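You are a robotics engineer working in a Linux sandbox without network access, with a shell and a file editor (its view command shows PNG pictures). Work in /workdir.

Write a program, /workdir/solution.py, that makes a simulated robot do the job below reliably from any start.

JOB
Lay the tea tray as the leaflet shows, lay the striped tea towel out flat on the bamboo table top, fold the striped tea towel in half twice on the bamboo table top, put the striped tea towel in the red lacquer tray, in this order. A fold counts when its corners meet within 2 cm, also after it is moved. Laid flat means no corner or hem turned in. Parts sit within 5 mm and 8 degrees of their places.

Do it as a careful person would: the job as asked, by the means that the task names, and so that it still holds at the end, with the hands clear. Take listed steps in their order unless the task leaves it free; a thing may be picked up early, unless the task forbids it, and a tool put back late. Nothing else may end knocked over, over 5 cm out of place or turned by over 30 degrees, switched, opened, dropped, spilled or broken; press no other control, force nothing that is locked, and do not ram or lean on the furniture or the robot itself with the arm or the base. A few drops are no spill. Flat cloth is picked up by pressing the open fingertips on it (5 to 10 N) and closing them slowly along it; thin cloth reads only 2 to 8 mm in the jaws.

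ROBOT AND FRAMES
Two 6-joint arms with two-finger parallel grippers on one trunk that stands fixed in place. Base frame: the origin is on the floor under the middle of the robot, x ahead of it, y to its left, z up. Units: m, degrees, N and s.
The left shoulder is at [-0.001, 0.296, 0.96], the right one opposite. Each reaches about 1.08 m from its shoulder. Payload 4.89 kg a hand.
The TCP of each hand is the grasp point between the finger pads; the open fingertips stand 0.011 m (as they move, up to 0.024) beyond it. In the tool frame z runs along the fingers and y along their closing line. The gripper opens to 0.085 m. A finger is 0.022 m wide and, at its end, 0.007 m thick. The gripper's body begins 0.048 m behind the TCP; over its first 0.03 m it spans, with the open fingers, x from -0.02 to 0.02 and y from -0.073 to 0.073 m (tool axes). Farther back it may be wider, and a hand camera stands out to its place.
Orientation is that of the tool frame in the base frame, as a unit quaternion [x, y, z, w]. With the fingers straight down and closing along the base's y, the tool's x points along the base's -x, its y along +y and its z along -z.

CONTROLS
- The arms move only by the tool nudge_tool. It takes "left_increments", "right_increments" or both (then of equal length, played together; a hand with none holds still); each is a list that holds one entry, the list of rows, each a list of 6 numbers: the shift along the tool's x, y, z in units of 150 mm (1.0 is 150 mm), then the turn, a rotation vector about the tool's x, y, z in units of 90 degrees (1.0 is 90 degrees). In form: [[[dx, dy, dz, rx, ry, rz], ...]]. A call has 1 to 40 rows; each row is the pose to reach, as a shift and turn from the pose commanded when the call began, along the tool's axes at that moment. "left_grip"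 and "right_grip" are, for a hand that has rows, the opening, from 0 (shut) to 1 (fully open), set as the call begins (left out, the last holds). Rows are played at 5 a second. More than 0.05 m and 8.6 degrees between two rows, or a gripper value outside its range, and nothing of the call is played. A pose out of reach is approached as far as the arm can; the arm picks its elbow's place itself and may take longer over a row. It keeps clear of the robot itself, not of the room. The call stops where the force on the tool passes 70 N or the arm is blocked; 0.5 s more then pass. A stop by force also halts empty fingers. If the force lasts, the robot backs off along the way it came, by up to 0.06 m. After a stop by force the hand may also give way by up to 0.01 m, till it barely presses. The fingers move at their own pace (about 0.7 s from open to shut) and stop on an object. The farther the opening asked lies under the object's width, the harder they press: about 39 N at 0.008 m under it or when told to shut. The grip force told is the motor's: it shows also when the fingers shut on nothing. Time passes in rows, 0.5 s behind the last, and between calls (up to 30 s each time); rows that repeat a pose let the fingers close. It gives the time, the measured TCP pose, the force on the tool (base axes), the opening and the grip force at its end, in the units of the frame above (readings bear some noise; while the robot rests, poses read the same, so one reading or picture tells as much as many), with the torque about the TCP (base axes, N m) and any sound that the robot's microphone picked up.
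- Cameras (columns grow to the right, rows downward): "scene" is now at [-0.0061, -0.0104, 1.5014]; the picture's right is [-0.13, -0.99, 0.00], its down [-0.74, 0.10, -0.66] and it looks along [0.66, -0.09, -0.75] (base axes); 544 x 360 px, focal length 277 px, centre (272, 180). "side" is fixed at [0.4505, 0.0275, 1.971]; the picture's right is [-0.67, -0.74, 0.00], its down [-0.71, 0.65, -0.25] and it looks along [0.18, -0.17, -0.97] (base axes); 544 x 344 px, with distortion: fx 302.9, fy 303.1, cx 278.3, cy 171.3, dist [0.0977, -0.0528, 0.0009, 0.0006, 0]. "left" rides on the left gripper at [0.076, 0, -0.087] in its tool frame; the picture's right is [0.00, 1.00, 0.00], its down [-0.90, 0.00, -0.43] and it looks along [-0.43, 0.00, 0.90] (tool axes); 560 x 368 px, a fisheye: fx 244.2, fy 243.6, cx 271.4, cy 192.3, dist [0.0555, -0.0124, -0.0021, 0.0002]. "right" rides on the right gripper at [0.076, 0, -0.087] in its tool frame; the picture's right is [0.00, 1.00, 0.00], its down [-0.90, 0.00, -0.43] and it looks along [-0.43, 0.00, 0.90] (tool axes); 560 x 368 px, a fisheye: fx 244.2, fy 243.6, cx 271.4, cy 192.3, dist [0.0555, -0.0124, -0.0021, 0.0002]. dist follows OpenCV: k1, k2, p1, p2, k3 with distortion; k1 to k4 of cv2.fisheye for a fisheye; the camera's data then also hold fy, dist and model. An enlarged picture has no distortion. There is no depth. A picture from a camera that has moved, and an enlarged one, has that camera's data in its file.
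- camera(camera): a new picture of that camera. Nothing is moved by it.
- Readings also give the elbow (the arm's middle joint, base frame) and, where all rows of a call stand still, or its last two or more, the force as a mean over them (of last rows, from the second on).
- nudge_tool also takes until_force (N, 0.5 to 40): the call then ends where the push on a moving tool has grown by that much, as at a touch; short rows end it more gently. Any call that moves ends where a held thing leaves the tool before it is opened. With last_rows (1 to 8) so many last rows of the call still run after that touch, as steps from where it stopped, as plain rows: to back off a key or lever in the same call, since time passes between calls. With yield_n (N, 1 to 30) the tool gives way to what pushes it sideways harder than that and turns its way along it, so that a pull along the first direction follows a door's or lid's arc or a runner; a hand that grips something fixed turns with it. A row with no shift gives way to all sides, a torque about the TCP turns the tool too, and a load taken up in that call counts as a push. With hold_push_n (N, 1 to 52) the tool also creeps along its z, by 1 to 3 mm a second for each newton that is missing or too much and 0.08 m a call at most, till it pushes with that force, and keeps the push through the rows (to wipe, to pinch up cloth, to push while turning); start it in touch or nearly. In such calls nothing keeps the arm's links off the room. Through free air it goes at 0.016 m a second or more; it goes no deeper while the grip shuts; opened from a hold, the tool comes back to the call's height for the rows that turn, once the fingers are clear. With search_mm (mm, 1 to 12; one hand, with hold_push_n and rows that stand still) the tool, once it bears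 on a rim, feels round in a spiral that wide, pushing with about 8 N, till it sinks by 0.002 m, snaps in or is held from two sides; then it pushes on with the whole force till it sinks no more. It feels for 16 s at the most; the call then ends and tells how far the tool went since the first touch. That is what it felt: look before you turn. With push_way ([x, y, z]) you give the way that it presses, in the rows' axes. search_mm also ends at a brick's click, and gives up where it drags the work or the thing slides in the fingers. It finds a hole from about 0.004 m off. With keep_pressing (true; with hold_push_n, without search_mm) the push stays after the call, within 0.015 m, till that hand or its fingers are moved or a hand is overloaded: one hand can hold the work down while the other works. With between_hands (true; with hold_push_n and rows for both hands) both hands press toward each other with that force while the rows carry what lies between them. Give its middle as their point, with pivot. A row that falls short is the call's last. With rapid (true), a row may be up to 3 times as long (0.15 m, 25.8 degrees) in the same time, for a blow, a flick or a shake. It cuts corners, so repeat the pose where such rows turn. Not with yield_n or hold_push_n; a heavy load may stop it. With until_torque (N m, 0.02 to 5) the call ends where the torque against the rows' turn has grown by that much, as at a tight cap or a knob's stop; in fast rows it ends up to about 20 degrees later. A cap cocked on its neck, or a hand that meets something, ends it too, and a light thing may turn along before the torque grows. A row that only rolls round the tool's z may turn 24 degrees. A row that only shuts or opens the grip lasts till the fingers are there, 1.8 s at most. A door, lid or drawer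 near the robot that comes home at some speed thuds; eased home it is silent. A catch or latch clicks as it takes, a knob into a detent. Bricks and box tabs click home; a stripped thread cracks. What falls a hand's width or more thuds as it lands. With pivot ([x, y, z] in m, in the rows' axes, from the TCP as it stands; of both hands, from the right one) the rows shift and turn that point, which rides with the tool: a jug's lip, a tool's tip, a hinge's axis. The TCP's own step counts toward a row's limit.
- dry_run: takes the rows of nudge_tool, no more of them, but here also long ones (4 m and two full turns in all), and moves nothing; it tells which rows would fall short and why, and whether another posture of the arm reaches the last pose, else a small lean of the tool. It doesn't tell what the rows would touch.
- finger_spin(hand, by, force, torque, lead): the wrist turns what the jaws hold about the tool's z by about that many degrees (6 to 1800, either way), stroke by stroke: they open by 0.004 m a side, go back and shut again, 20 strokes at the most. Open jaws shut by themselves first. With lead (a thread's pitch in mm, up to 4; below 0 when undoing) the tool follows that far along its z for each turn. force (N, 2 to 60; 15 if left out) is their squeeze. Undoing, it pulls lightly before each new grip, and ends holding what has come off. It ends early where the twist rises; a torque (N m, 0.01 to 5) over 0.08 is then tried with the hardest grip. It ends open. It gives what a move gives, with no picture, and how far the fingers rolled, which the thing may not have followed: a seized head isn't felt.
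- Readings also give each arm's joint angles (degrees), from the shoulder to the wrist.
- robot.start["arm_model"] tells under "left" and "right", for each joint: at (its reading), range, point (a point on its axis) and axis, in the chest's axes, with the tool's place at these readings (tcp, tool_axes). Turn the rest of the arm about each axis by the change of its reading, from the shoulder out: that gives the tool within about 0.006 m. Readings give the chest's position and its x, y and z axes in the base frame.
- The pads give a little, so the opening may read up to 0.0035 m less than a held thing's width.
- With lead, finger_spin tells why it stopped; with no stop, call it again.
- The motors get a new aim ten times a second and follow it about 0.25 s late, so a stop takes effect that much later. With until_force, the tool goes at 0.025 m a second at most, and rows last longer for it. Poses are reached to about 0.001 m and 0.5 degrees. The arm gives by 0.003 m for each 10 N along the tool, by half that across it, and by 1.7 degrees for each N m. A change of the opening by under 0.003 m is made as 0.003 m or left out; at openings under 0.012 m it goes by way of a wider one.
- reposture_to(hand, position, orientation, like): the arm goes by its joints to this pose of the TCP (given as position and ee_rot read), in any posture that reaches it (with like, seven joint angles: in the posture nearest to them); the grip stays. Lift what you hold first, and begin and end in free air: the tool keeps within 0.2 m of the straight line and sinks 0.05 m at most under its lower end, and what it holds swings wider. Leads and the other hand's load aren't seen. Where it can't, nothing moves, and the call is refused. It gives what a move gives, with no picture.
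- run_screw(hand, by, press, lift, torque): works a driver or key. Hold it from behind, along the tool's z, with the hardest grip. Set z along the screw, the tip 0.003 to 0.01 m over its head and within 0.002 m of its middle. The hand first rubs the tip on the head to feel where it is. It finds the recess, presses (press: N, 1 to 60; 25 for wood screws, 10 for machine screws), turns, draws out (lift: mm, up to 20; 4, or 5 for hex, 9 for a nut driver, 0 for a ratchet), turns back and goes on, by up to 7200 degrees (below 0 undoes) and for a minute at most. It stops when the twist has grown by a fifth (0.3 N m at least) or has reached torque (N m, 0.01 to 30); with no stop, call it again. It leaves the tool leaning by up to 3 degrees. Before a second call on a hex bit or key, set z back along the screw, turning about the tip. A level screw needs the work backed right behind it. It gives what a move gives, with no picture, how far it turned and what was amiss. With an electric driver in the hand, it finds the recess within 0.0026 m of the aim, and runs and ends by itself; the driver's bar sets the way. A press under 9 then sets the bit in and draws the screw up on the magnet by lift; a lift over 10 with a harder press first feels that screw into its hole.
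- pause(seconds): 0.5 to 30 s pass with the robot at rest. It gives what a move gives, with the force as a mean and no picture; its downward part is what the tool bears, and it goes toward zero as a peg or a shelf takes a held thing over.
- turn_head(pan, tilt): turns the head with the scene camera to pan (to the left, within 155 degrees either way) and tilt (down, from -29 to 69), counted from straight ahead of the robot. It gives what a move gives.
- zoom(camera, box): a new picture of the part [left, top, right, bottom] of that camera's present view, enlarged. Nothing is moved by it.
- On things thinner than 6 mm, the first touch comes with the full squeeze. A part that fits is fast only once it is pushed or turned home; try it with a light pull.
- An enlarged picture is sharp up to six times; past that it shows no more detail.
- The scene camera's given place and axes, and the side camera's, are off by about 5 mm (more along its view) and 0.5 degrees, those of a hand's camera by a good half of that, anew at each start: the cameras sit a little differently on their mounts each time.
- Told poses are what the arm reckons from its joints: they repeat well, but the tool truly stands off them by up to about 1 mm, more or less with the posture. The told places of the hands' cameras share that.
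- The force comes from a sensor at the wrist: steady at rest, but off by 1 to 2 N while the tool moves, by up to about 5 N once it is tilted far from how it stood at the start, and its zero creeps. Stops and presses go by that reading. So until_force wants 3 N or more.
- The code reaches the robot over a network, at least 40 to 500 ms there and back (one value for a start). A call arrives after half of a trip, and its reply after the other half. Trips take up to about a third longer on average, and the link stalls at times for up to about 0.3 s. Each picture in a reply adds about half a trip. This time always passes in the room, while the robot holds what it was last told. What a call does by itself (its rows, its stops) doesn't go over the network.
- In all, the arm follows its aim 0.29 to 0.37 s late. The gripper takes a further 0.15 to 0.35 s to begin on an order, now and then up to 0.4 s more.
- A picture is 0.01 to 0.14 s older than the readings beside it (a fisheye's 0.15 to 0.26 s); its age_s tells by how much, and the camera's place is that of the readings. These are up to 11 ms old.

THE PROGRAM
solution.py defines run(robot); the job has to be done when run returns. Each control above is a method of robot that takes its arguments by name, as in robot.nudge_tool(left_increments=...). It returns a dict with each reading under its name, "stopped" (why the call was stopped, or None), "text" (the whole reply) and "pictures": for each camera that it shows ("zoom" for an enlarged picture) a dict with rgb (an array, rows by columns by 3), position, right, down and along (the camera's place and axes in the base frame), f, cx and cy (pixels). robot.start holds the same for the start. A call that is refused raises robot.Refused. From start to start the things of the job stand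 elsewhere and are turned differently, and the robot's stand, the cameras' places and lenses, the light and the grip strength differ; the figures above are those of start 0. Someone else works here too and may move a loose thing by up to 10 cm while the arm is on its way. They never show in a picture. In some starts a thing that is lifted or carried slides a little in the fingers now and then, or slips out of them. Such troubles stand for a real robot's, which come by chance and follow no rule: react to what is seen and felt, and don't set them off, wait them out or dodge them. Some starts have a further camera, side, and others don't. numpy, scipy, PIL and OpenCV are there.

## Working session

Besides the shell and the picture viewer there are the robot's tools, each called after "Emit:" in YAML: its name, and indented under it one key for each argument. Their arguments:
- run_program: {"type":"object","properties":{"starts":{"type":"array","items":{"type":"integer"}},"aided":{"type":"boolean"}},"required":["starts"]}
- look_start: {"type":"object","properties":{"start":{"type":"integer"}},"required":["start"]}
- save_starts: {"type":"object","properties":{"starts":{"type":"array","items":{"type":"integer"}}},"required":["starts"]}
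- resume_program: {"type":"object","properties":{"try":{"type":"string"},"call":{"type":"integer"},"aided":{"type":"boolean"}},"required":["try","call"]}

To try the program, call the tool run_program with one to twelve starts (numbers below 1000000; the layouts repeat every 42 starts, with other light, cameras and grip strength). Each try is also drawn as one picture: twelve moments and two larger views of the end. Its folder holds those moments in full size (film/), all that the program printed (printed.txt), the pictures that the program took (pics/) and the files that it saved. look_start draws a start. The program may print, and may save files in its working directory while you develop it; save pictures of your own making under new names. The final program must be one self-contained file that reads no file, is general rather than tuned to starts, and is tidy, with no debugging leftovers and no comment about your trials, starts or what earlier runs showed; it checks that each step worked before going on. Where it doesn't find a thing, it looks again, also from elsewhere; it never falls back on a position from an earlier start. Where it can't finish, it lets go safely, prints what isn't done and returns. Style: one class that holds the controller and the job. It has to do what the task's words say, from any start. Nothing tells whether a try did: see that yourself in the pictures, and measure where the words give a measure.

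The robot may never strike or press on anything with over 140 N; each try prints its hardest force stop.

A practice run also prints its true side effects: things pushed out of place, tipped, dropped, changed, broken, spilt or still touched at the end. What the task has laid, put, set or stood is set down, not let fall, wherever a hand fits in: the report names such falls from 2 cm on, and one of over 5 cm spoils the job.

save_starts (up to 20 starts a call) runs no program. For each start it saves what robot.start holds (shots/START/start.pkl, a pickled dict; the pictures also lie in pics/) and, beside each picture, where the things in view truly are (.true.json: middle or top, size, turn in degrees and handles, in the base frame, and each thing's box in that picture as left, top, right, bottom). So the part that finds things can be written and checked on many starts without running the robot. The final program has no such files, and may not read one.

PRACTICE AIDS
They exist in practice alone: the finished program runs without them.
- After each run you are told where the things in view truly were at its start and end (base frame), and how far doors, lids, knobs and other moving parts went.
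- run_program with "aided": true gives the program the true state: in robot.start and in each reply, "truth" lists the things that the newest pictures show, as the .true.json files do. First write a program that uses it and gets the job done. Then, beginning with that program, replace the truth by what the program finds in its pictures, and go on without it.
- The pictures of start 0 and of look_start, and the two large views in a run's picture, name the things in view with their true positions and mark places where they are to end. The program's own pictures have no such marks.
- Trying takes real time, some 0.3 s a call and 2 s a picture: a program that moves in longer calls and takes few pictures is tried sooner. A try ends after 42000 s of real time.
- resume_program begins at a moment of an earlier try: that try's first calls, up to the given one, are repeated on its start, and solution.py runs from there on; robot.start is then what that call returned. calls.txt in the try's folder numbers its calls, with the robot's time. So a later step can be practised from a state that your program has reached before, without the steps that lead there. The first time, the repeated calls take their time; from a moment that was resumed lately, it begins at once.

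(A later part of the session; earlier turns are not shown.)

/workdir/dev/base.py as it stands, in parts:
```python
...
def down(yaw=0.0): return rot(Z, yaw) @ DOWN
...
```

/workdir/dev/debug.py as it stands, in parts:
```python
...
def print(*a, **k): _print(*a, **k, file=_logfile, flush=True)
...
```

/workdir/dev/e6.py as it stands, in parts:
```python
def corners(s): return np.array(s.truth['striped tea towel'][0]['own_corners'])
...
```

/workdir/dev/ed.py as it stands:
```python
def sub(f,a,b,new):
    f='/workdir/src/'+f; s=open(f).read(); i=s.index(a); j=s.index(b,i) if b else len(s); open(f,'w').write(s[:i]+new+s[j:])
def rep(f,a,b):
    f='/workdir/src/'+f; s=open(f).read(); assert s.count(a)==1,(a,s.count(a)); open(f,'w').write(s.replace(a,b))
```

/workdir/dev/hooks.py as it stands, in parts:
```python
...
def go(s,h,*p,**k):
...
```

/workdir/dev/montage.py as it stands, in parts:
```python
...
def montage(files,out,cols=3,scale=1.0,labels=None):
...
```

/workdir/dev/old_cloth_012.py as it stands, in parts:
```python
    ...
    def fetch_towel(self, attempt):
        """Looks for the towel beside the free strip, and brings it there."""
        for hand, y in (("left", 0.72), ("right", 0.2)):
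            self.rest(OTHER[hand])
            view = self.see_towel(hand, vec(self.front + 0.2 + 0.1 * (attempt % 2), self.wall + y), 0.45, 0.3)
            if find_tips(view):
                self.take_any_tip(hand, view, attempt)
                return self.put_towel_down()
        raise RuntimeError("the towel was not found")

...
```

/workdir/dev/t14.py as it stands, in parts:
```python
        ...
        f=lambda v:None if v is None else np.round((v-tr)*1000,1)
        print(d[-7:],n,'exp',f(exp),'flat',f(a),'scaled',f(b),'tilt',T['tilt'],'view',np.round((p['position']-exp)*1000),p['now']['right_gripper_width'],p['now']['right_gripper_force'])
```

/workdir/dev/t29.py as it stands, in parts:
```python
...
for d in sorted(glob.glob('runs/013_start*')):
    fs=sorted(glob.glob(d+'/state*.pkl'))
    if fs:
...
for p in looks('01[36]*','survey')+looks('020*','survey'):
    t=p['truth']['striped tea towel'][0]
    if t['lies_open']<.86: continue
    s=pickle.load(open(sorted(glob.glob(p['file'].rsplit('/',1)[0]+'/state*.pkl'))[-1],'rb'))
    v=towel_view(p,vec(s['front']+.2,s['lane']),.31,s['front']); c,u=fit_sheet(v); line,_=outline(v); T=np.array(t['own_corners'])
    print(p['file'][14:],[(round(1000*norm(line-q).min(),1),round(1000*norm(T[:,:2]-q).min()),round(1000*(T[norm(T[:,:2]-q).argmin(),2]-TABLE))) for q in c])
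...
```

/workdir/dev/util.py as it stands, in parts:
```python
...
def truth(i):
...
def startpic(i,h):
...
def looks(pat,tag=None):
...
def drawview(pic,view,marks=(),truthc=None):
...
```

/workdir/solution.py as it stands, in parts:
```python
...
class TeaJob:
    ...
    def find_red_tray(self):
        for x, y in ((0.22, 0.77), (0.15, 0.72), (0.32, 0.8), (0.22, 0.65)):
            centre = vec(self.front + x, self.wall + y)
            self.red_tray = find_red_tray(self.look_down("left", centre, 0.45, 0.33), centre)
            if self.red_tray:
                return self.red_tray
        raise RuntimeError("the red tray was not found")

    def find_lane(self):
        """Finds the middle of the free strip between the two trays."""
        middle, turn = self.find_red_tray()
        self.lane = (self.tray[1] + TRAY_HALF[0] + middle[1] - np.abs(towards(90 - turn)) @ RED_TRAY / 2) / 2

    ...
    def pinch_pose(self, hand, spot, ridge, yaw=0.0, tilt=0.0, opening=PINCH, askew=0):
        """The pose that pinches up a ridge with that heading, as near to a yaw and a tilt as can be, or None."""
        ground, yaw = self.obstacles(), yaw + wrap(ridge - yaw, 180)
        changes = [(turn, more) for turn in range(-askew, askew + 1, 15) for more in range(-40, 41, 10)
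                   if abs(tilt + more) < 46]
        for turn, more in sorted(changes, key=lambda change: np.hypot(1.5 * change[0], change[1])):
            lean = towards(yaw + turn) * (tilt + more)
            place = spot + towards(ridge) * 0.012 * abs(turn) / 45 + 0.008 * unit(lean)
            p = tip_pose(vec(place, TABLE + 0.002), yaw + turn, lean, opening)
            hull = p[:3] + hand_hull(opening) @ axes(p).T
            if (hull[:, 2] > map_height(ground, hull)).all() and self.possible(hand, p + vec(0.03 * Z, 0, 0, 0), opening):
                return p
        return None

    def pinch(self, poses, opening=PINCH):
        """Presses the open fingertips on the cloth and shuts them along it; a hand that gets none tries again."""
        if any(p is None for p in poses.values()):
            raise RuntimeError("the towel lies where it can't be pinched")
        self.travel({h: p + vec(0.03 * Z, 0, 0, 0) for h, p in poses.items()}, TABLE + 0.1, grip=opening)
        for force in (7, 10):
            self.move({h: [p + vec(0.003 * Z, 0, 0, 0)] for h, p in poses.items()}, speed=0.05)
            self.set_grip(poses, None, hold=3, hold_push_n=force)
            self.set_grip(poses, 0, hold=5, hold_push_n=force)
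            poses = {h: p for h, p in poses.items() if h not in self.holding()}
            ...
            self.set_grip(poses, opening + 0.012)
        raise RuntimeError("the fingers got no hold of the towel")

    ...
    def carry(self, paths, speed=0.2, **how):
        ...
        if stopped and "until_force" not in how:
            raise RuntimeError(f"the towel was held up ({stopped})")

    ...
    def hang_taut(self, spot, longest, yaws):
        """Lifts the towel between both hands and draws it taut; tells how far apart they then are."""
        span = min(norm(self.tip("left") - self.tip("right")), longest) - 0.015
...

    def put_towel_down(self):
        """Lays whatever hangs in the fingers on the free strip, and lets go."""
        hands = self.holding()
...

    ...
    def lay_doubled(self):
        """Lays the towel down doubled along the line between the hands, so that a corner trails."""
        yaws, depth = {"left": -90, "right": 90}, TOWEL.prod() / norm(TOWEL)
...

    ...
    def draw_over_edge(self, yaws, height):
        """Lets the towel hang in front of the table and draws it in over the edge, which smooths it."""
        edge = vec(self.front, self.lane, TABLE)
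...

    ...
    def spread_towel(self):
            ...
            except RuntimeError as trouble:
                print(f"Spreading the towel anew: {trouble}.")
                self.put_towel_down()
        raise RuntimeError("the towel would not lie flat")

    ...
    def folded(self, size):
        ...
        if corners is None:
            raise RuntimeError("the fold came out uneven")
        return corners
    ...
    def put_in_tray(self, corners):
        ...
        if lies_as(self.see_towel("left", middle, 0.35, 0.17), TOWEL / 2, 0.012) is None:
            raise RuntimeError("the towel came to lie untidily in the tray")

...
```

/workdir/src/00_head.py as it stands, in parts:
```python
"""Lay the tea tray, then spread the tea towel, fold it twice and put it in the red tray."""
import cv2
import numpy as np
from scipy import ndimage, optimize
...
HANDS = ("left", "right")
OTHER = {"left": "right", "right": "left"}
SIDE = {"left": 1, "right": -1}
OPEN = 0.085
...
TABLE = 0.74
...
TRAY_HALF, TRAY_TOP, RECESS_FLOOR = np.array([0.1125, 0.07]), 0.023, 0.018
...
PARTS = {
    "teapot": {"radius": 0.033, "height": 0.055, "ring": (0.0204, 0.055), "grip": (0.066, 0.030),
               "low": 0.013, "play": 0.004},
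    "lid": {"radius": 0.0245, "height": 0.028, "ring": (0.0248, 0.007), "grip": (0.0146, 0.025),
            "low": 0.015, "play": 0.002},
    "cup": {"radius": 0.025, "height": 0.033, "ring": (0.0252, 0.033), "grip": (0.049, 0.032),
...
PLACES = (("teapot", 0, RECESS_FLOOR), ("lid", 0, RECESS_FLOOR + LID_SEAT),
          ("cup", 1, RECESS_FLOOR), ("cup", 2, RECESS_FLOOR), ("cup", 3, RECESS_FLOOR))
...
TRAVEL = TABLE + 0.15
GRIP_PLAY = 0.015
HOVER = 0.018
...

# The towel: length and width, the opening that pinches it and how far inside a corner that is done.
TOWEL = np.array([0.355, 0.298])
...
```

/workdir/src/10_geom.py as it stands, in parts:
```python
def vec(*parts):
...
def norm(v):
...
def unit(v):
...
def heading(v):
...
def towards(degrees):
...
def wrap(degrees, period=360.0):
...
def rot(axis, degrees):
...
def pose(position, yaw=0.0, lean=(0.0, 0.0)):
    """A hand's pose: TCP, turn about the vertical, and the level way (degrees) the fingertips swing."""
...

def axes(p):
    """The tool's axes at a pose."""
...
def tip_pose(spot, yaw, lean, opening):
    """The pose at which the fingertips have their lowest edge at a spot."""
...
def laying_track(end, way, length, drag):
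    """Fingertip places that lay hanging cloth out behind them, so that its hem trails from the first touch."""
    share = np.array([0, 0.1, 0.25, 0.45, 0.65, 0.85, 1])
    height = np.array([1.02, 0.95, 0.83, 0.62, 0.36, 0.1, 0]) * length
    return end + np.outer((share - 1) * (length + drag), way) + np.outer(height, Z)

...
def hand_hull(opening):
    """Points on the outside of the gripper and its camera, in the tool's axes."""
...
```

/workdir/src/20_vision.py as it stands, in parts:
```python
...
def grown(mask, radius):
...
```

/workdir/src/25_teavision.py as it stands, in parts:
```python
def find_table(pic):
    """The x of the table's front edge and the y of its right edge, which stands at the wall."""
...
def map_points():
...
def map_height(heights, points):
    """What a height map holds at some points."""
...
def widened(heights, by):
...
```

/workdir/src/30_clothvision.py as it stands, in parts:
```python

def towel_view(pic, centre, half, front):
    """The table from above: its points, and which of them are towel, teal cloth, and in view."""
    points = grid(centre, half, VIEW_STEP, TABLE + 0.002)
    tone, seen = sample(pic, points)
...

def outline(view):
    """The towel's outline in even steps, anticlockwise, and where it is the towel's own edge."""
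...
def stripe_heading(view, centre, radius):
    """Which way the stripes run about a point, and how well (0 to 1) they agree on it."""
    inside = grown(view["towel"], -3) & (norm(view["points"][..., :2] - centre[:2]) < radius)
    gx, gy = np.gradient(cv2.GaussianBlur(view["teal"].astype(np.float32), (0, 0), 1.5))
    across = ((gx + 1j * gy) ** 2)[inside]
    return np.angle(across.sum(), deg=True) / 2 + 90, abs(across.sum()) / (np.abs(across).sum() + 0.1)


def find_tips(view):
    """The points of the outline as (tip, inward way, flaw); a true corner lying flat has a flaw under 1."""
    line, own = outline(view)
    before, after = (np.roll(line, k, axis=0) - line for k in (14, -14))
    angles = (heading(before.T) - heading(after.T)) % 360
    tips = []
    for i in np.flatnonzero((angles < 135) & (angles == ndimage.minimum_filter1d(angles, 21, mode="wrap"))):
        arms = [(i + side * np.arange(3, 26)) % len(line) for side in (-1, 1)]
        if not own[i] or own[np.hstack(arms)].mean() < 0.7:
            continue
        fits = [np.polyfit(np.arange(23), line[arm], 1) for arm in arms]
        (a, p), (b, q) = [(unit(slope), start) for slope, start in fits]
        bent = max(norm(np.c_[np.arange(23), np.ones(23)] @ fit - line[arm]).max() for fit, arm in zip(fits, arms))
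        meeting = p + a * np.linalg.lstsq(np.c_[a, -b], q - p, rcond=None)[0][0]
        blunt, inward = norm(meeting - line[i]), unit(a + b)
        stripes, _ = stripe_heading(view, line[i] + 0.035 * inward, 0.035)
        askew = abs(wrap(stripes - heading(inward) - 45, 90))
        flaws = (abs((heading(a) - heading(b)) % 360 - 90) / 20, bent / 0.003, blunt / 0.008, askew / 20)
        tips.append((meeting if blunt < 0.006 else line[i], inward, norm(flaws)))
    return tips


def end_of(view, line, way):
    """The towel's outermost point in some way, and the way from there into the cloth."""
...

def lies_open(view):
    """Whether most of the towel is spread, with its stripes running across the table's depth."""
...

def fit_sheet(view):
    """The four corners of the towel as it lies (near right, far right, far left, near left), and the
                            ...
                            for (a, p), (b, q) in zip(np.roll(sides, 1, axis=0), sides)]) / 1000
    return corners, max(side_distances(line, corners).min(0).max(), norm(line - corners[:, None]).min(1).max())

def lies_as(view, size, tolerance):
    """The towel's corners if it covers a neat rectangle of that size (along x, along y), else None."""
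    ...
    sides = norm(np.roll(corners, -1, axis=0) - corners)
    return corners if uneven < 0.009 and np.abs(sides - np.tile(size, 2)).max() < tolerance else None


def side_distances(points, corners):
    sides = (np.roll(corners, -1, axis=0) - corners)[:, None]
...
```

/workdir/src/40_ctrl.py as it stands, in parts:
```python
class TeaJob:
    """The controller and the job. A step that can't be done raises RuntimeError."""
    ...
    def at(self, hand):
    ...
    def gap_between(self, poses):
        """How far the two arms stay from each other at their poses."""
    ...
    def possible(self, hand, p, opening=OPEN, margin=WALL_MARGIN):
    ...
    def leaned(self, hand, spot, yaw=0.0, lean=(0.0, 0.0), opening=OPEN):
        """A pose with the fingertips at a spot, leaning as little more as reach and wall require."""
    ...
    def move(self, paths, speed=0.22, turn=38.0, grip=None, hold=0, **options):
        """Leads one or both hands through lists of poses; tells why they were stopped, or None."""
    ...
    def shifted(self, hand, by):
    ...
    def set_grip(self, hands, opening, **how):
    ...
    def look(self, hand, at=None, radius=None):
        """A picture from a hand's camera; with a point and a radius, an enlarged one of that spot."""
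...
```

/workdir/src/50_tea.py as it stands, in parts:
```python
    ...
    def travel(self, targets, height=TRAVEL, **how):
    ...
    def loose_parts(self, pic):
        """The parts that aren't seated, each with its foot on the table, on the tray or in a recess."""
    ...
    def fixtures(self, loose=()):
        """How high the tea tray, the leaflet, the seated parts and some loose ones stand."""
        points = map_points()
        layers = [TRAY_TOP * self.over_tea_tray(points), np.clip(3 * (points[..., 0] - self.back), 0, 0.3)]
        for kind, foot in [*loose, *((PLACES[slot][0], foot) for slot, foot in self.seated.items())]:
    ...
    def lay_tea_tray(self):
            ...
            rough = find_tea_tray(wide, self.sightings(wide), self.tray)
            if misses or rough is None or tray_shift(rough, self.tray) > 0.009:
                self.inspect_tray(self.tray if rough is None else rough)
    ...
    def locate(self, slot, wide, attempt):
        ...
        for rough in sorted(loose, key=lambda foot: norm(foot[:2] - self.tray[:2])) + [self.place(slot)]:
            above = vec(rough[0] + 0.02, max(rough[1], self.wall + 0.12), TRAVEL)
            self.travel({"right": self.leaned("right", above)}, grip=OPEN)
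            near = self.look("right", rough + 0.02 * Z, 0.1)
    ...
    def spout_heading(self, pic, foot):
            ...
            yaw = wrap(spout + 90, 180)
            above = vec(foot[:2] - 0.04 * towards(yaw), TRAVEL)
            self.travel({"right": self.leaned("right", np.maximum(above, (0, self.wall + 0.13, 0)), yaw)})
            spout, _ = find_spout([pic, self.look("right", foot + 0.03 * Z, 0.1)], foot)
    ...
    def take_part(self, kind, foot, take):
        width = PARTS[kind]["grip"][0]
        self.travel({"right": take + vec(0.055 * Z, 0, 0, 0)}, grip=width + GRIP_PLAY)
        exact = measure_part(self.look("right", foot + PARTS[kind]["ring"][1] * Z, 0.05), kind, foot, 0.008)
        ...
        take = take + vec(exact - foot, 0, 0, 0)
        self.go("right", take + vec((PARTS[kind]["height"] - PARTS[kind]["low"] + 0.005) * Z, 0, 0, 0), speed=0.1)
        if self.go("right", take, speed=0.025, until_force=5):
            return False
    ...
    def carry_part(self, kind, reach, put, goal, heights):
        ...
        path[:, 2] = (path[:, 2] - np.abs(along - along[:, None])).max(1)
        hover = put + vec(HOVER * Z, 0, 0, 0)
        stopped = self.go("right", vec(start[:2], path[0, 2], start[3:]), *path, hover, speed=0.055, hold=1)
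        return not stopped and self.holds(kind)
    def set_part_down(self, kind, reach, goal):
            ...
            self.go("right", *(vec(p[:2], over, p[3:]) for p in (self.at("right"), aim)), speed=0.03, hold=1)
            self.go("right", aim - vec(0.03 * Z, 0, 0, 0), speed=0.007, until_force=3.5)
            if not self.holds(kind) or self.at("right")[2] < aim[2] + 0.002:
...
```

View /workdir/view/m.jpg

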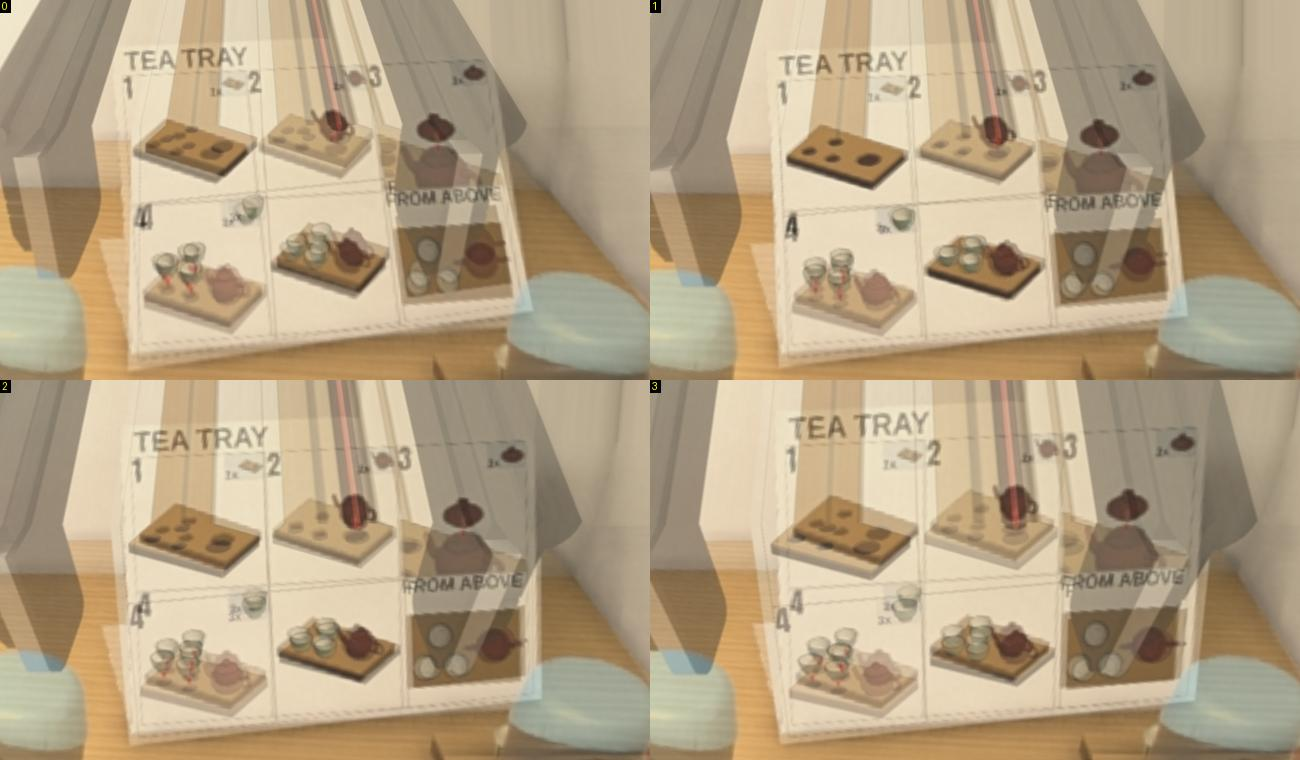

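```bash
cd /workdir && cp src/60_cloth.py dev/old_cloth_013.py
cat > dev/t30.py <<'E'
exec(open('/workdir/dev/util.py').read())
for i in range(32):
    T={t['name']:t for t in truth(i)}; r=T.get('red lacquer tray'); 
    f,w=[np.median([e for e in es if e is not None] or [np.nan]) for es in zip(*[find_table(startpic(i,h)) for h in HANDS])]
    if r is None: continue
    M=np.array(r['centre'][:2])-(f,w); a=wrap(r['yaw']+90,180); s=M-.235*towards(a+90)
    print(i,M.round(2),a,s.round(2),end=' | ')
E
python3 dev/t30.py
```

```text
0 [0.15 0.77] 1.0 [0.16 0.53] | 1 [0.31 0.8 ] -5.0 [0.29 0.56] | 2 [0.2  0.79] -13.0 [0.15 0.56] | 3 [0.17 0.76] 2.0 [0.17 0.53] | 4 [0.28 0.78] -5.0 [0.26 0.55] | 5 [0.26 0.77] -19.0 [0.18 0.55] | 6 [0.21 0.77] 4.0 [0.23 0.53] | 7 [0.23 0.78] 9.0 [0.27 0.55] | 8 [0.16 0.79] -5.0 [0.14 0.56] | 9 [0.26 0.79] -8.0 [0.22 0.56] | 10 [0.26 0.78] -6.0 [0.23 0.55] | 11 [0.21 0.76] 7.0 [0.24 0.52] | 12 [0.22 0.75] 2.0 [0.23 0.52] | 13 [0.23 0.77] -24.0 [0.14 0.55] | 14 [0.27 0.75] -3.0 [0.26 0.51] | 15 [0.18 0.76] -19.0 [0.11 0.54] | 16 [0.23 0.79] 2.0 [0.24 0.55] | 17 [0.26 0.78] -12.0 [0.22 0.55] | 18 [0.19 0.75] 9.0 [0.23 0.52] | 19 [0.16 0.77] 1.0 [0.16 0.53] | 20 [0.16 0.77] -8.0 [0.13 0.53] | 21 [0.22 0.76] -8.0 [0.19 0.53] | 22 [0.29 0.78] -14.0 [0.24 0.56] | 23 [0.25 0.77] -1.0 [0.25 0.54] | 24 [0.15 0.77] 3.0 [0.16 0.54] | 25 [0.22 0.77] -17.0 [0.16 0.54] | 26 [0.2 0.8] -10.0 [0.16 0.56] | 27 [0.24 0.79] -9.0 [0.2  0.55] | 28 [0.18 0.78] -4.0 [0.16 0.55] | 29 [0.29 0.8 ] -6.0 [0.26 0.56] | 30 [0.19 0.78] 18.0 [0.26 0.55] | 
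```

```bash
cd /workdir && cat > src/60_cloth.py <<'E'

    # ---------------------------------------------------------------- handling cloth

    def rest(self, hand):
        spot = vec(self.front + 0.05, self.wall + 0.54 + 0.35 * SIDE[hand], 1.0)
        if norm(self.tip(hand) - spot) > 0.03:
            self.travel({hand: self.leaned(hand, spot)})

    def look_down(self, centre, height, radius):
        """An enlarged picture of a spot on the table, from the right camera that high over it."""
        self.rest("left")
        spot = vec(centre[0] + 0.076 - 0.1 * height, centre[1], TABLE + height - 0.1)
        self.travel({"right": self.leaned("right", spot)}, TABLE + 0.11, grip=OPEN)
        return self.look("right", vec(centre, TABLE), radius)

    def survey(self):
        """The towel as it lies; if it isn't on the free strip, it is sought round about."""
        for x, y in ((0.2, 0), (0.25, 0.22), (0.3, -0.15), (0.1, 0.1)):
            centre = vec(self.front + x, self.lane + y)
            view = towel_view(self.look_down(centre, 0.47, 0.31), centre, 0.31, self.front)
            if covered(view) > 0.08:
                return view
        raise RuntimeError("the towel was not found")

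    def find_red_tray(self):
        for x, y in ((0.22, 0.68), (0.15, 0.66), (0.3, 0.68), (0.22, 0.6)):
            centre = vec(self.front + x, self.wall + y)
            found = find_red_tray(self.look_down(centre, 0.45, 0.31), centre)
            if found:
                self.red_tray = found
                return found
        raise RuntimeError("the red tray was not found")

    def find_lane(self):
        """Finds the middle of the free strip between the two trays."""
        middle, turn = self.find_red_tray()
        self.lane = (self.tray[1] + TRAY_HALF[0] + middle[1] - np.abs(towards(90 - turn)) @ RED_TRAY / 2) / 2

    def obstacles(self):
        """How high things stand that the fingers must keep off; beyond the table's edge they can't press."""
        points, (middle, turn) = map_points(), self.red_tray
        inside = (RED_TRAY / 2 - np.abs((points[..., :2] - middle) @ rot(Z, turn)[:2, :2])).min(-1)
        low = np.maximum(RED_RIM * (np.abs(inside - 0.003) < 0.003), 0.004 * (points[..., 0] < self.front - 0.012))
        return widened(np.maximum(self.fixtures(), TABLE + low), 0.007)

    def pinch_pose(self, hand, spot, ridge, yaw=0.0, tilt=0.0, opening=PINCH, askew=0):
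        """The pose that pinches up a ridge with that heading, as near to a yaw and a tilt as can be, or None."""
        ground, yaw = self.obstacles(), yaw + wrap(ridge - yaw, 180)
        swept = np.vstack([hand_hull(width) for width in np.linspace(0, opening, 3)])
        changes = [(turn, more) for turn in range(-askew, askew + 1, 15) for more in range(-40, 41, 10)
                   if abs(tilt + more) < 46]
        for turn, more in sorted(changes, key=lambda change: np.hypot(1.5 * change[0], change[1])):
            lean = towards(yaw + turn) * (tilt + more)
            place = spot + towards(ridge) * 0.012 * abs(turn) / 45 + 0.008 * unit(lean)
            p = tip_pose(vec(place, TABLE + 0.002), yaw + turn, lean, opening)
            hull = p[:3] + swept @ axes(p).T
            if (hull[:, 2] > map_height(ground, hull)).all() and self.possible(hand, above(p, 0.03), opening):
                return p
        return None

    def corner_pose(self, hand, tip, along, inward, yaw):
        """The pose that pinches a ridge along one hem of a corner, or else in some other way."""
        for ridge, across in ((along, inward), (inward, along)):
            p = self.pinch_pose(hand, tip + 0.018 * ridge + 0.03 * across, heading(ridge), yaw)
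            if p is not None:
                return p
        return self.end_pose(hand, tip, unit(along + inward), yaw)

    def end_pose(self, hand, tip, inward, yaw):
        """The pose that gathers up an end of the towel, whatever its shape."""
        return self.pinch_pose(hand, tip + 0.028 * inward, heading(inward), yaw, 10, askew=45)

    def can_take(self, poses):
        return all(p is not None for p in poses.values()) and self.gap_between(poses) > 0.015

    def hover(self, poses, opening):
        if any(p is None for p in poses.values()):
            raise RuntimeError("the towel lies where the fingers can't get at it")
        self.travel({h: above(p, 0.03) for h, p in poses.items()}, TABLE + 0.1, grip=opening)

    def press(self, poses, force):
        self.move({h: [above(p, 0.002)] for h, p in poses.items()}, speed=0.05)
        self.set_grip(poses, None, hold=3, hold_push_n=force)

    def lift_off(self, hands):
        self.move({h: [self.shifted(h, 0.05 * Z)] for h in hands}, speed=0.1)

    def let_go(self, hands):
        self.set_grip(hands, 0.05, hold=4)
        self.lift_off(hands)

    def pinch(self, poses, opening=PINCH, force=8, layered=False):
        """Presses the open fingertips on the cloth and shuts them along it; a hand that gets none tries again.
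        Layered cloth is first pushed up into a ridge, so that the lower layer comes into the fingers too."""
        self.hover(poses, opening)
        empty = poses
        for width in (0.016, 0, 0) if layered else (0, 0):
            self.press(empty, force)
            self.set_grip(empty, width, hold=5, hold_push_n=force)
            empty = {h: p for h, p in empty.items() if width or h not in self.holding()}
            if not empty:
                return
            self.move({h: [above(p, 0.012)] for h, p in empty.items()}, speed=0.05, hold=1)
            self.set_grip(empty, opening, hold=3)
        self.let_go(poses)
        raise RuntimeError("the fingers got no hold of the towel")

    def holding(self):
        return [h for h in HANDS if 0.0008 < self.opening(h) < 0.018]

    def carry(self, paths, speed=0.2, **how):
        stopped = self.move(paths, speed, **how)
        if set(paths) - set(self.holding()):
            raise RuntimeError("the towel has left the fingers")
        if stopped and "until_force" not in how:
            raise RuntimeError(f"the towel was held up ({stopped})")

    def side_by_side(self, track, span, yaws):
        return {h: [self.leaned(h, spot + SIDE[h] * span / 2 * Y, yaws[h], opening=0) for spot in track] for h in HANDS}

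    def hang_taut(self, spot, longest, yaws):
        """Lifts the towel between both hands and draws it taut; tells how far apart they then are."""
        span = min(norm(self.tip("left") - self.tip("right")), longest) - 0.015
        paths = self.side_by_side([spot], span, yaws)
        self.carry({h: [self.shifted(h, 0.05 * Z), *path] for h, path in paths.items()}, hold=2)
        self.carry(self.side_by_side([spot], longest, yaws), speed=0.008 + (longest - span) / 25, until_force=3.5)
        return self.tip("left")[1] - self.tip("right")[1] - 0.005

    def put_towel_down(self):
        """Lays whatever hangs in the fingers on the free strip, and lets go."""
        hands = self.holding()
        if not hands:
            return
        for hand in set(HANDS) - set(hands):
            self.let_go([hand])
            self.rest(hand)
        middle = np.mean([self.tip(h) for h in hands], axis=0)
        track = [vec(middle[:2], TABLE + 0.46), vec(self.front + 0.3, self.lane, TABLE + 0.46),
                 vec(self.front + 0.1, self.lane, TABLE + 0.03)]
        self.move({h: [self.leaned(h, spot + (self.tip(h) - middle) * (1, 1, 0), self.at(h)[3], opening=0)
                       for spot in track] for h in hands})
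        self.let_go(hands)

    # ---------------------------------------------------------------- spreading the towel

    def spread_towel(self):
        """Looks at the towel and works on it, again and again till it lies flat; gives its corners."""
        done = ["doubled"]
        for _ in range(30):
            view = self.survey()
            sheet = lies_as(view, TOWEL, 0.012)
            curled = [] if sheet is None else curled_corners(view, sheet)
            if sheet is not None and not curled:
                return sheet
            try:
                if curled and done[-1] != "stroked":
                    done.append("stroked")
                    for k in curled:
                        self.stroke_out(sheet, k)
                else:
                    done.append(self.open_further(view, done, turn_over=bool(curled)))
            except RuntimeError as trouble:
                print(f"Spreading the towel anew: {trouble}.")
                done.append("dropped")
                self.put_towel_down()
                self.find_lane()
        raise RuntimeError("the towel would not lie flat")

    def open_further(self, view, done, turn_over):
        """Takes the towel by the best hold that it offers and lays it anew; tells how it was laid.
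        The edge that trailed last is the cleanest; taken by its near edge, the towel is drawn in face down."""
        way = -X if turn_over or done[-1] == "drawn" else X
        ends = edge_ends(view, way) if lies_open(view) else None
        if ends and norm(ends["left"][0] - ends["right"][0]) > TOWEL[1] - 0.05:
            yaws = self.take_edge(ends)
            if done[-1] == "drawn":
                self.lay_flat(yaws)
                return "flat"
        else:
            yaws = done[-1] == "doubled" and self.take_short_edge(view)
        if yaws:
            self.draw_over_edge(yaws)
            return "drawn"
        if self.take_ends(view, len(done)):
            self.lay_doubled()
        else:
            self.fetch(view)
        return "doubled"

    def fetch(self, view):
        """Brings the towel to the middle of the free strip with one hand."""
        cloth = view["points"][grown(view["towel"], -10)][::200, :2]
        for spot in sorted(cloth, key=lambda spot: norm(spot - cloth.mean(0))):
            hand = "left" if spot[1] > self.lane else "right"
            p = self.pinch_pose(hand, spot, 0, askew=90)
            if p is not None:
                self.rest(OTHER[hand])
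                self.pinch({hand: p})
                return self.put_towel_down()
        raise RuntimeError("the towel lies where it can't be pinched")

    def take_ends(self, view, attempt):
        """Pinches two ends of the towel that lie far apart, whatever its shape; tells whether it could."""
        line, own = outline(view)
        line = line[own & (line[:, 0] > self.front + 0.015)]
        ways = towards(np.arange(30, 166, 15))
        ways = ways[np.argsort(-np.ptp(line @ ways.T, axis=0))] if len(line) else []
        for way in np.roll(ways, -2 * (attempt // 4), axis=0):
            poses = {h: self.end_pose(h, *end_of(view, line, SIDE[h] * way), -75 * SIDE[h]) for h in HANDS}
            if self.can_take(poses):
                self.pinch(poses)
                return True
        return False

    def lay_doubled(self):
        """Lays the towel down doubled along the line between the hands, so that a corner trails."""
        yaws, depth = {h: -90 * SIDE[h] for h in HANDS}, TOWEL.prod() / norm(TOWEL)
        track = laying_track(vec(self.front + 0.07, self.lane, TABLE + 0.015), -X, depth, 0.05)
        span = self.hang_taut(track[0] + (-0.08, 0.06, 0.07), norm(TOWEL) - 0.03, yaws)
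        self.carry(self.side_by_side(track + max(span / 2 - 0.16, 0) * Y, span, yaws), speed=0.15)
        self.let_go(HANDS)

    def take_short_edge(self, view):
        """Pinches a corner and the far end of its short edge; gives the yaws that square it up, or None."""
        for hand, tip, along, inward, end in short_edges(view):
            turn = wrap(-90 * SIDE[hand] - heading(along))
            yaws = {h: np.clip(-45 * SIDE[h] - turn, -70, 70) for h in HANDS}
            poses = {hand: self.corner_pose(hand, tip, inward, along, yaws[hand]),
                     OTHER[hand]: self.end_pose(OTHER[hand], *end, yaws[OTHER[hand]])}
            if abs(turn) < 110 and self.can_take(poses):
                self.pinch(poses)
                return {h: np.clip(p[3] + turn, -140, 140) for h, p in poses.items()}
        return None

    def take_edge(self, ends):
        """Pinches both corners of an edge; gives the hands' yaws that square it up."""
        poses = {h: self.corner_pose(h, *end, -89 * SIDE[h]) for h, end in ends.items()}
        self.pinch(poses)
        return {h: poses[h][3] + wrap(-90 * SIDE[h] - heading(end[1])) for h, end in ends.items()}

    def draw_over_edge(self, yaws):
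        """Lets the towel hang in front of the table and draws it in over the edge, which smooths it."""
        edge = vec(self.front, self.lane, TABLE)
        span = self.hang_taut(edge + (0.1, 0, 0.37), TOWEL[1] - 0.03, yaws)
        track = edge + [(-0.05, 0, 0.36), (-0.05, 0, 0.15), (0.06, 0, 0.04), (0.2, 0, 0.025), (0.345, 0, 0.015)]
        self.carry(self.side_by_side(track, span, yaws), speed=0.15)
        self.let_go(HANDS)

    def lay_flat(self, yaws):
        """Lays the towel out toward the robot, lets the held hem unroll over the table's edge and slides it in."""
        edge = vec(self.front, self.lane, TABLE)
        track = [*laying_track(edge + (0.04, 0, 0.02), -X, 0.3, 0.04), edge + (-0.008, 0, 0.018)]
        span = self.hang_taut(edge + (0.25, 0, 0.36), TOWEL[1] - 0.03, yaws)
        self.carry(self.side_by_side([track[0] + 0.03 * Z], span, yaws), speed=0.12, hold=3)
        self.carry(self.side_by_side(track, span, yaws), speed=0.15, hold=1)
        self.let_go(HANDS)
        poses = {h: self.leaned(h, edge + (0.25, 0.11 * SIDE[h], 0.001), -60 * SIDE[h], opening=0) for h in HANDS}
        self.hover(poses, 0)
        self.press(poses, 3)
        self.move({h: [self.shifted(h, 0.08 * X)] for h in HANDS}, speed=0.05, hold=2, hold_push_n=3)
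        self.lift_off(HANDS)

    def stroke_out(self, sheet, k):
        """Strokes a curled corner outward with the shut fingertips and presses it down."""
        hand = "left" if k > 1 else "right"
        outward = unit(unit(sheet[k] - sheet[k - 1]) + unit(sheet[k] - sheet[k - 3]))
        p = self.leaned(hand, vec(sheet[k] - 0.042 * outward, TABLE + 0.0042), wrap(heading(outward), 180), opening=0)
        self.rest(OTHER[hand])
        self.hover({hand: p}, 0)
        self.go(hand, p, speed=0.04, hold=2)
        self.go(hand, p + vec(0.036 * outward, 0, 0, 0, 0), speed=0.02, hold=1)
        self.set_grip([hand], None, hold=10, hold_push_n=6)
        self.lift_off([hand])

    # ---------------------------------------------------------------- folding the towel

    def fold(self, ends, grips, layered, way, length, end):
        """Pinches the towel at both ends of its middle line and lifts it till the halves hang together.
        Then it is laid out behind the fingertips, which lean like a brush and stop at the end."""
        ridge, opening = unit(ends["left"] - ends["right"]), PINCH - 0.002 * layered
        self.pinch({h: self.pinch_pose(h, ends[h] - 0.02 * SIDE[h] * ridge, heading(ridge), *grips[h], opening)
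                    for h in HANDS}, opening, layered=layered)
        middle = (self.tip("left") + self.tip("right")) / 2
        turn = wrap(heading(way) + 90 - heading(ridge), 180)
        track = laying_track(vec(end, TABLE + 0.006), way, length, 0.04)
        lifted = vec(middle[:2], track[0, 2])
        track = [lifted, (lifted + track[0]) / 2 + 0.03 * Z, track[0] + 0.02 * Z, *track]
        R, paths = rot(Z, turn), {}
        for hand in HANDS:
            held, offset = self.at(hand), (self.tip(hand) - middle) * (1, 1, 0)
            offset = R @ (offset - 0.0005 * unit(offset))
            paths[hand] = [self.leaned(hand, spot + offset, held[3] + turn, R[:2, :2] @ held[4:] - lean * way[:2], 0)
                           for spot, lean in zip(track, BRUSH * vec(0, 0, 0, LAYING))]
        self.carry({h: path[:3] for h, path in paths.items()}, speed=0.12, hold=4)
        self.carry({h: path[3:] for h, path in paths.items()}, speed=0.12)
        self.slip_off(HANDS, 0.03 * (Z + way))

    def slip_off(self, hands, by):
        """Opens the fingers just enough to leave a fold lying, and draws them away."""
        self.move({h: [self.shifted(h, 0.007 * Z)] for h in hands}, speed=0.01, grip=0.022, hold=4)
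        self.move({h: [self.shifted(h, by)] for h in hands}, speed=0.06)

    def folded(self, size):
        sheet = lies_as(self.survey(), size, 0.012)
        if sheet is None:
            raise RuntimeError("the fold came out uneven")
        return sheet

    def fold_lengthwise(self, sheet):
        ends = {"left": sheet[[0, 3]].mean(0), "right": sheet[[1, 2]].mean(0)}
        self.fold(ends, TANDEM, False, -Y, TOWEL[1] / 2 - 0.021, (self.front + 0.195, self.lane - 0.01))
        return self.folded(TOWEL / (1, 2))

    def fold_across(self, sheet):
        ends = {"left": sheet[[2, 3]].mean(0), "right": sheet[[0, 1]].mean(0)}
        self.fold(ends, ABREAST, True, -X, TOWEL[0] / 2 - 0.03, (self.front + 0.12, self.lane + 0.02))
        return self.folded(TOWEL / 2)

    def slide_to(self, sheet, spot, turn):
        """Slides the folded towel to a spot under the open fingertips, turning its fold toward the left."""
        p = self.leaned("left", vec(sheet.mean(0), TABLE + 0.007), heading(sheet[2:].sum(0) - sheet[:2].sum(0)))
        self.rest("right")
        self.hover({"left": p}, OPEN)
        self.press({"left": p}, 4)
        self.go("left", pose(vec(spot[:2], self.at("left")[2]), turn), speed=0.05, turn=25, hold_push_n=4)
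        self.lift_off(["left"])
        return self.folded(TOWEL[::-1] / 2)

    def put_in_tray(self, sheet):
        """Takes the folded towel by the middle of its fold and draws it low over the rim, so that it never hangs."""
        middle, turn = self.find_red_tray()
        goal, way = vec(middle, TABLE), vec(towards(turn + 90), 0)
        beside = goal - 0.235 * way
        beside[0] = np.clip(beside[0], self.front + 0.11, self.front + 0.29)
        sheet = self.slide_to(sheet, beside, turn)

        def leaning(spot, lean, opening=0.0):
            return self.leaned("left", spot, turn, -lean * way[:2], opening)

        self.rest("right")
        self.pinch({"left": leaning(vec(sheet[2:].mean(0), TABLE + 0.001) - 0.006 * way, 8, NIP)}, NIP, force=4)
        track = ((-0.11, 0.06, 20), (-0.03, 0.05, 30), (0.03, 0.02, BRUSH), (0.078, 0.015, BRUSH))
        self.carry({"left": [leaning(goal + on * way + up * Z, lean) for on, up, lean in track]}, speed=0.06)
        self.slip_off(["left"], 0.04 * Z + 0.01 * way)
        pic = self.look_down(middle - (0, 0.08), 0.45, 0.25)
        if lies_as(towel_view(pic, middle, 0.2, self.front, RED_FLOOR + 0.004), TOWEL[::-1] / 2, 0.015) is None:
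            raise RuntimeError("the towel came to lie untidily in the tray")

    # ---------------------------------------------------------------- the job

    def put_towel_away(self):
        for _ in range(5):
            self.find_lane()
            sheet = self.spread_towel()
            try:
                return self.put_in_tray(self.fold_across(self.fold_lengthwise(sheet)))
            except RuntimeError as trouble:
                print(f"Beginning the towel anew: {trouble}.")
                self.put_towel_down()
        raise RuntimeError("the towel would not stay neatly folded")

    def put_part_down(self):
        """Lowers whatever the right hand holds till it stands, and lets go."""
        if self.now["right_gripper_force"] > 5:
            self.go("right", self.shifted("right", -0.2 * Z), speed=0.025, until_force=3.5)
            self.set_grip(["right"], self.opening("right") + GRIP_PLAY, hold=3)

    def work(self):
        """Does the steps in their order; where one can't be finished, lets go and says what isn't done."""
        steps = (("finding the table and the tea tray", self.find_workplace, self.put_part_down),
                 ("laying the tea tray", self.lay_tea_tray, self.put_part_down),
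                 ("spreading and folding the towel into the red tray", self.put_towel_away, self.put_towel_down),
                 ("seeing that the tea tray is still laid", self.lay_tea_tray, self.put_part_down))
        troubles = (RuntimeError, self.robot.Refused)
        for number, (_, step, let_go) in enumerate(steps):
            try:
                step()
            except troubles as trouble:
                print(f"Stopped, as {trouble}. Not done: {'; '.join(name for name, _, _ in steps[number:])}.")
                with contextlib.suppress(*troubles):
                    let_go()
                break
        for hand in HANDS if self.tray is not None else ():
            with contextlib.suppress(*troubles):
                self.rest(hand)
E
cat > src/90_run.py <<'E'


def run(robot):
    TeaJob(robot).work()
E
cat > /tmp/ed2.py <<'E'
exec(open('/workdir/dev/ed.py').read())
rep('00_head.py','import cv2\n','import contextlib\n\nimport cv2\n')
sub('00_head.py','# The towel:',None,'''# The towel: length and width, and the openings that pinch it where it lies flat and at a fold.
TOWEL = np.array([0.355, 0.298])
PINCH, NIP = 0.042, 0.03
VIEW_STEP = 0.0015
RED_TRAY, RED_FLOOR, RED_RIM = np.array([0.245, 0.215]), 0.004, 0.018
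# Yaw and tilt of two hands that work close beside each other, and one behind the other.
ABREAST = {"left": (-90, 20), "right": (90, 10)}
TANDEM = {"left": (0, 20), "right": (0, 0)}
# The stages of the way along which cloth is laid out, and the fingers' lean at its end.
LAYING, BRUSH = np.array([0, 0.1, 0.25, 0.45, 0.65, 0.85, 1]), 35
''')
rep('10_geom.py','''    share = np.array([0, 0.1, 0.25, 0.45, 0.65, 0.85, 1])
''','')
rep('10_geom.py','(share - 1)','(LAYING - 1)')
rep('10_geom.py','''def axes(p):''','''def above(p, height):
    return p + vec(height * Z, 0, 0, 0)


def axes(p):''')
rep('50_tea.py','np.clip(3 * (points','np.clip(2 * (points')
rep('50_tea.py','''            above = vec(rough[0] + 0.02, max(rough[1], self.wall + 0.12), TRAVEL)
            self.travel({"right": self.leaned("right", above)}, grip=OPEN)''','''            spot = vec(rough[0] + 0.02, max(rough[1], self.wall + 0.12), TRAVEL)
            self.travel({"right": self.leaned("right", spot)}, grip=OPEN)''')
rep('50_tea.py','above = vec(foot[:2]','spot = vec(foot[:2]')
rep('50_tea.py','np.maximum(above,','np.maximum(spot,')
rep('50_tea.py','take + vec(0.055 * Z, 0, 0, 0)','above(take, 0.055)')
rep('50_tea.py','take + vec((PARTS[kind]["height"] - PARTS[kind]["low"] + 0.005) * Z, 0, 0, 0)','above(take, PARTS[kind]["height"] - PARTS[kind]["low"] + 0.005)')
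rep('50_tea.py','''        hover = put + vec(HOVER * Z, 0, 0, 0)
''','')
rep('50_tea.py','*path, hover,','*path, above(put, HOVER),')
rep('50_tea.py','aim - vec(0.03 * Z, 0, 0, 0)','above(aim, -0.03)')
rep('50_tea.py','''            if misses or rough is None or tray_shift''','''            astray = len(self.seated) == len(PLACES) and self.loose_parts(wide)
            if misses or astray or rough is None or tray_shift''')
f='30_clothvision.py'
rep(f,'def towel_view(pic, centre, half, front):','def towel_view(pic, centre, half, front, height=0.002):')
rep(f,'VIEW_STEP, TABLE + 0.002)','VIEW_STEP, TABLE + height)')
rep(f,'def outline(view):','''def covered(view):
    """The area that the towel covers, as a share of its whole."""
    return view["towel"].sum() * VIEW_STEP ** 2 / TOWEL.prod()


def outline(view):''')
sub(f,'def find_tips','def end_of','''def find_tips(view):
    """The points of the outline as (tip, inward way, flaw); a true corner lying flat has a flaw under 1.
    The tip is where the hems meet, even if the cloth is curled there."""
    line, own = outline(view)
    before, after = (np.roll(line, k, axis=0) - line for k in (22, -22))
    angles = (heading(before.T) - heading(after.T)) % 360
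    tips, steps = [], np.arange(12, 32)
    for i in np.flatnonzero((angles < 135) & (angles == ndimage.minimum_filter1d(angles, 31, mode="wrap"))):
        arms = [(i + side * steps) % len(line) for side in (-1, 1)]
        if not own[i] or own[np.hstack(arms)].mean() < 0.7:
            continue
        fits = [np.polyfit(steps, line[arm], 1) for arm in arms]
        (a, p), (b, q) = [(unit(slope), start) for slope, start in fits]
        bent = max(norm(np.vander(steps, 2) @ fit - line[arm]).max() for fit, arm in zip(fits, arms))
        meeting = p + a * np.linalg.lstsq(np.c_[a, -b], q - p, rcond=None)[0][0]
        blunt, inward = norm(meeting - line).min(), unit(a + b)
        flaws = (abs((heading(a) - heading(b)) % 360 - 90) / 20, bent / 0.003, blunt / 0.015)
        tips.append((meeting if blunt < 0.014 else line[i], inward, norm(flaws)))
    return tips


''')
sub(f,'def lies_open','def fit_sheet','''def short_edges(view):
    """The short edges that lie in the open, the clearest first; no stripe crosses the cloth beside them.
    For each: the hand for its corner, the corner, the ways along it and into the cloth, and its other end."""
    (line, _), edges = outline(view), []
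    for tip, middle, flaw in find_tips(view):
        for hand in HANDS:
            along, inward = towards(heading(middle) + 45 * SIDE[hand] * np.array([1, -1]))
            strip = tip + np.arange(0.01, 0.15, VIEW_STEP)[:, None, None] * along + np.outer((0.022, 0.03), inward)
            cells = np.moveaxis((strip - view["points"][0, 0, :2]) / VIEW_STEP, -1, 0)
            plain = VIEW_STEP * np.cumprod(ndimage.map_coordinates(view["teal"], cells, order=0).all(1)).sum()
            beside = (np.abs((line - tip) @ inward) < 0.07) & (norm(line - tip) < TOWEL[1] + 0.02)
            end = end_of(view, line[beside], along - 0.3 * inward)
            lacking = abs(norm(end[0] - tip) - TOWEL[1])
            if flaw < 2 and plain > 0.07 and lacking < 0.08:
                edges.append((flaw + 20 * lacking - 10 * plain, hand, tip, along, inward, end))
    return [edge[1:] for edge in sorted(edges, key=lambda edge: edge[0])]


def lies_open(view):
    """Whether most of the towel is spread, with its stripes running across the table's depth."""
    middle = view["points"][view["towel"]].mean(0)
    return covered(view) > 0.65 and abs(wrap(stripe_heading(view, middle, 0.12) - 90, 180)) < 30


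def edge_ends(view, way):
    """For each hand, its corner of the edge that faces that way: (tip, way along the hem, way inward)."""
    (line, _), tips, ends = outline(view), find_tips(view), {}
    turn = wrap(stripe_heading(view, line.mean(0), 0.12) - 90, 180)
    for hand in HANDS:
        outward = towards(heading(way + SIDE[hand] * Y) + turn)
        end = line[np.argmax(line @ outward)]
        near = [t for t in tips if norm(t[0] - end) < 0.025 and t[1] @ outward < -0.9]
        tip, inward, _ = min(near + [(end, -outward, 3.0)], key=lambda t: t[2])
        ends[hand] = (tip, *towards(heading(inward) + 45 * SIDE[hand] * way[0] * np.array([1, -1])))
    return ends


''')
rep(f,'''    """Which way the stripes run about a point, and how well (0 to 1) they agree on it."""''','''    """Which way the stripes run about a point."""''')
rep(f,'''    across = ((gx + 1j * gy) ** 2)[inside]
    return np.angle(across.sum(), deg=True) / 2 + 90, abs(across.sum()) / (np.abs(across).sum() + 0.1)''','''    return np.angle(((gx + 1j * gy) ** 2)[inside].sum(), deg=True) / 2 + 90''')
rep(f,'return corners, max(side_distances(line, corners).min(0).max(), norm(line - corners[:, None]).min(1).max())','return corners, side_distances(line, corners).min(0).max()')
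rep(f,'uneven < 0.009','uneven < tolerance')
rep(f,'def side_distances','''def curled_corners(view, sheet):
    """The numbers of the corners that the cloth doesn't fill."""
    line, _ = outline(view)
    return [k for k, corner in enumerate(sheet) if norm(line - corner).min() > 0.0072]


def side_distances''')
E
python3 /tmp/ed2.py; cat dev/t22.py; cat > dev/t31.py <<'E'
exec(open('/workdir/dev/util.py').read())
ims=[];names=[]
for p in looks(sys.argv[1],'survey'):
    t=p['truth']['striped tea towel'][0]
    fs=sorted(glob.glob(p['file'].rsplit('/',1)[0]+'/state*.pkl'))
    s=pickle.load(open(fs[-1],'rb'))
    if s['lane'] is None: s['lane']=s['wall']+.46
    v=towel_view(p,vec(s['front']+.2,s['lane']),.31,s['front'])
    if covered(v)<.3 or lies_open(v): continue
    e=short_edges(v); marks=[]
    if e: marks=list(np.linspace(e[0][1],e[0][4][0],12))
    ims.append(drawview(p,v,marks,t['own_corners'])); names.append(p['file'][5:-4].replace('start','').replace('look','')+' %d'%len(e))
montage(ims[:30],'view/m.jpg',6,.8,names); print(len(ims))
E
python3 dev/t31.py '01[23]*'
```

```text
exec(open('/workdir/dev/util.py').read())
exec(''.join(open(f).read() for f in sorted(glob.glob('/workdir/src/[4-8]*.py'))))
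import types
V=dict(corner=.05)
class Fake(TeaJob):
    def pinch(s,p,o=0): print('   pinch',{h:None if q is None else (q-vec(s.front,s.lane,TABLE,0,0,0)).round(3).tolist() for h,q in p.items()},round(s.gap_between(p),3))
def job(d):
    i=d.split('start')[1]; s=Fake(types.SimpleNamespace(start=pickle.load(open(f'/workdir/shots/{i}/start.pkl','rb'))))
    s.__dict__.update(pickle.load(open(sorted(glob.glob(d+'/state*'))[-1],'rb')))
    if isinstance(s.seated,list): s.seated={k:f for k,(_,f) in enumerate(s.seated)}
    return s
if __name__=='__main__':
 for d in sorted(glob.glob('/workdir/runs/012*')):
  if not glob.glob(d+'/state*'): continue
  s=job(d); print(d,s.front,s.lane); n=0;m=0
  for f in sorted(glob.glob(d+'/look*.pkl')):
    p=pickle.load(open(f,'rb'))
    if p['tag']!='survey': continue
    v=towel_view(lookpic(f),vec(s.front+.2,s.lane),.31,s.front); n+=1
    if lies_open(v):
        E=[edge_ends(v,w) for w in (-X,X)]; print(' ',f[-7:-4],'near/far',[round(edge_flaw(e),1) for e in E]); m+=1
        if m==1: print('  ',s.take_edge(E[0],-X),s.take_edge(E[1],X))
    elif n<3:
        try: s.take_ends(v,0)
        except RuntimeError as e: print(e)
18
```

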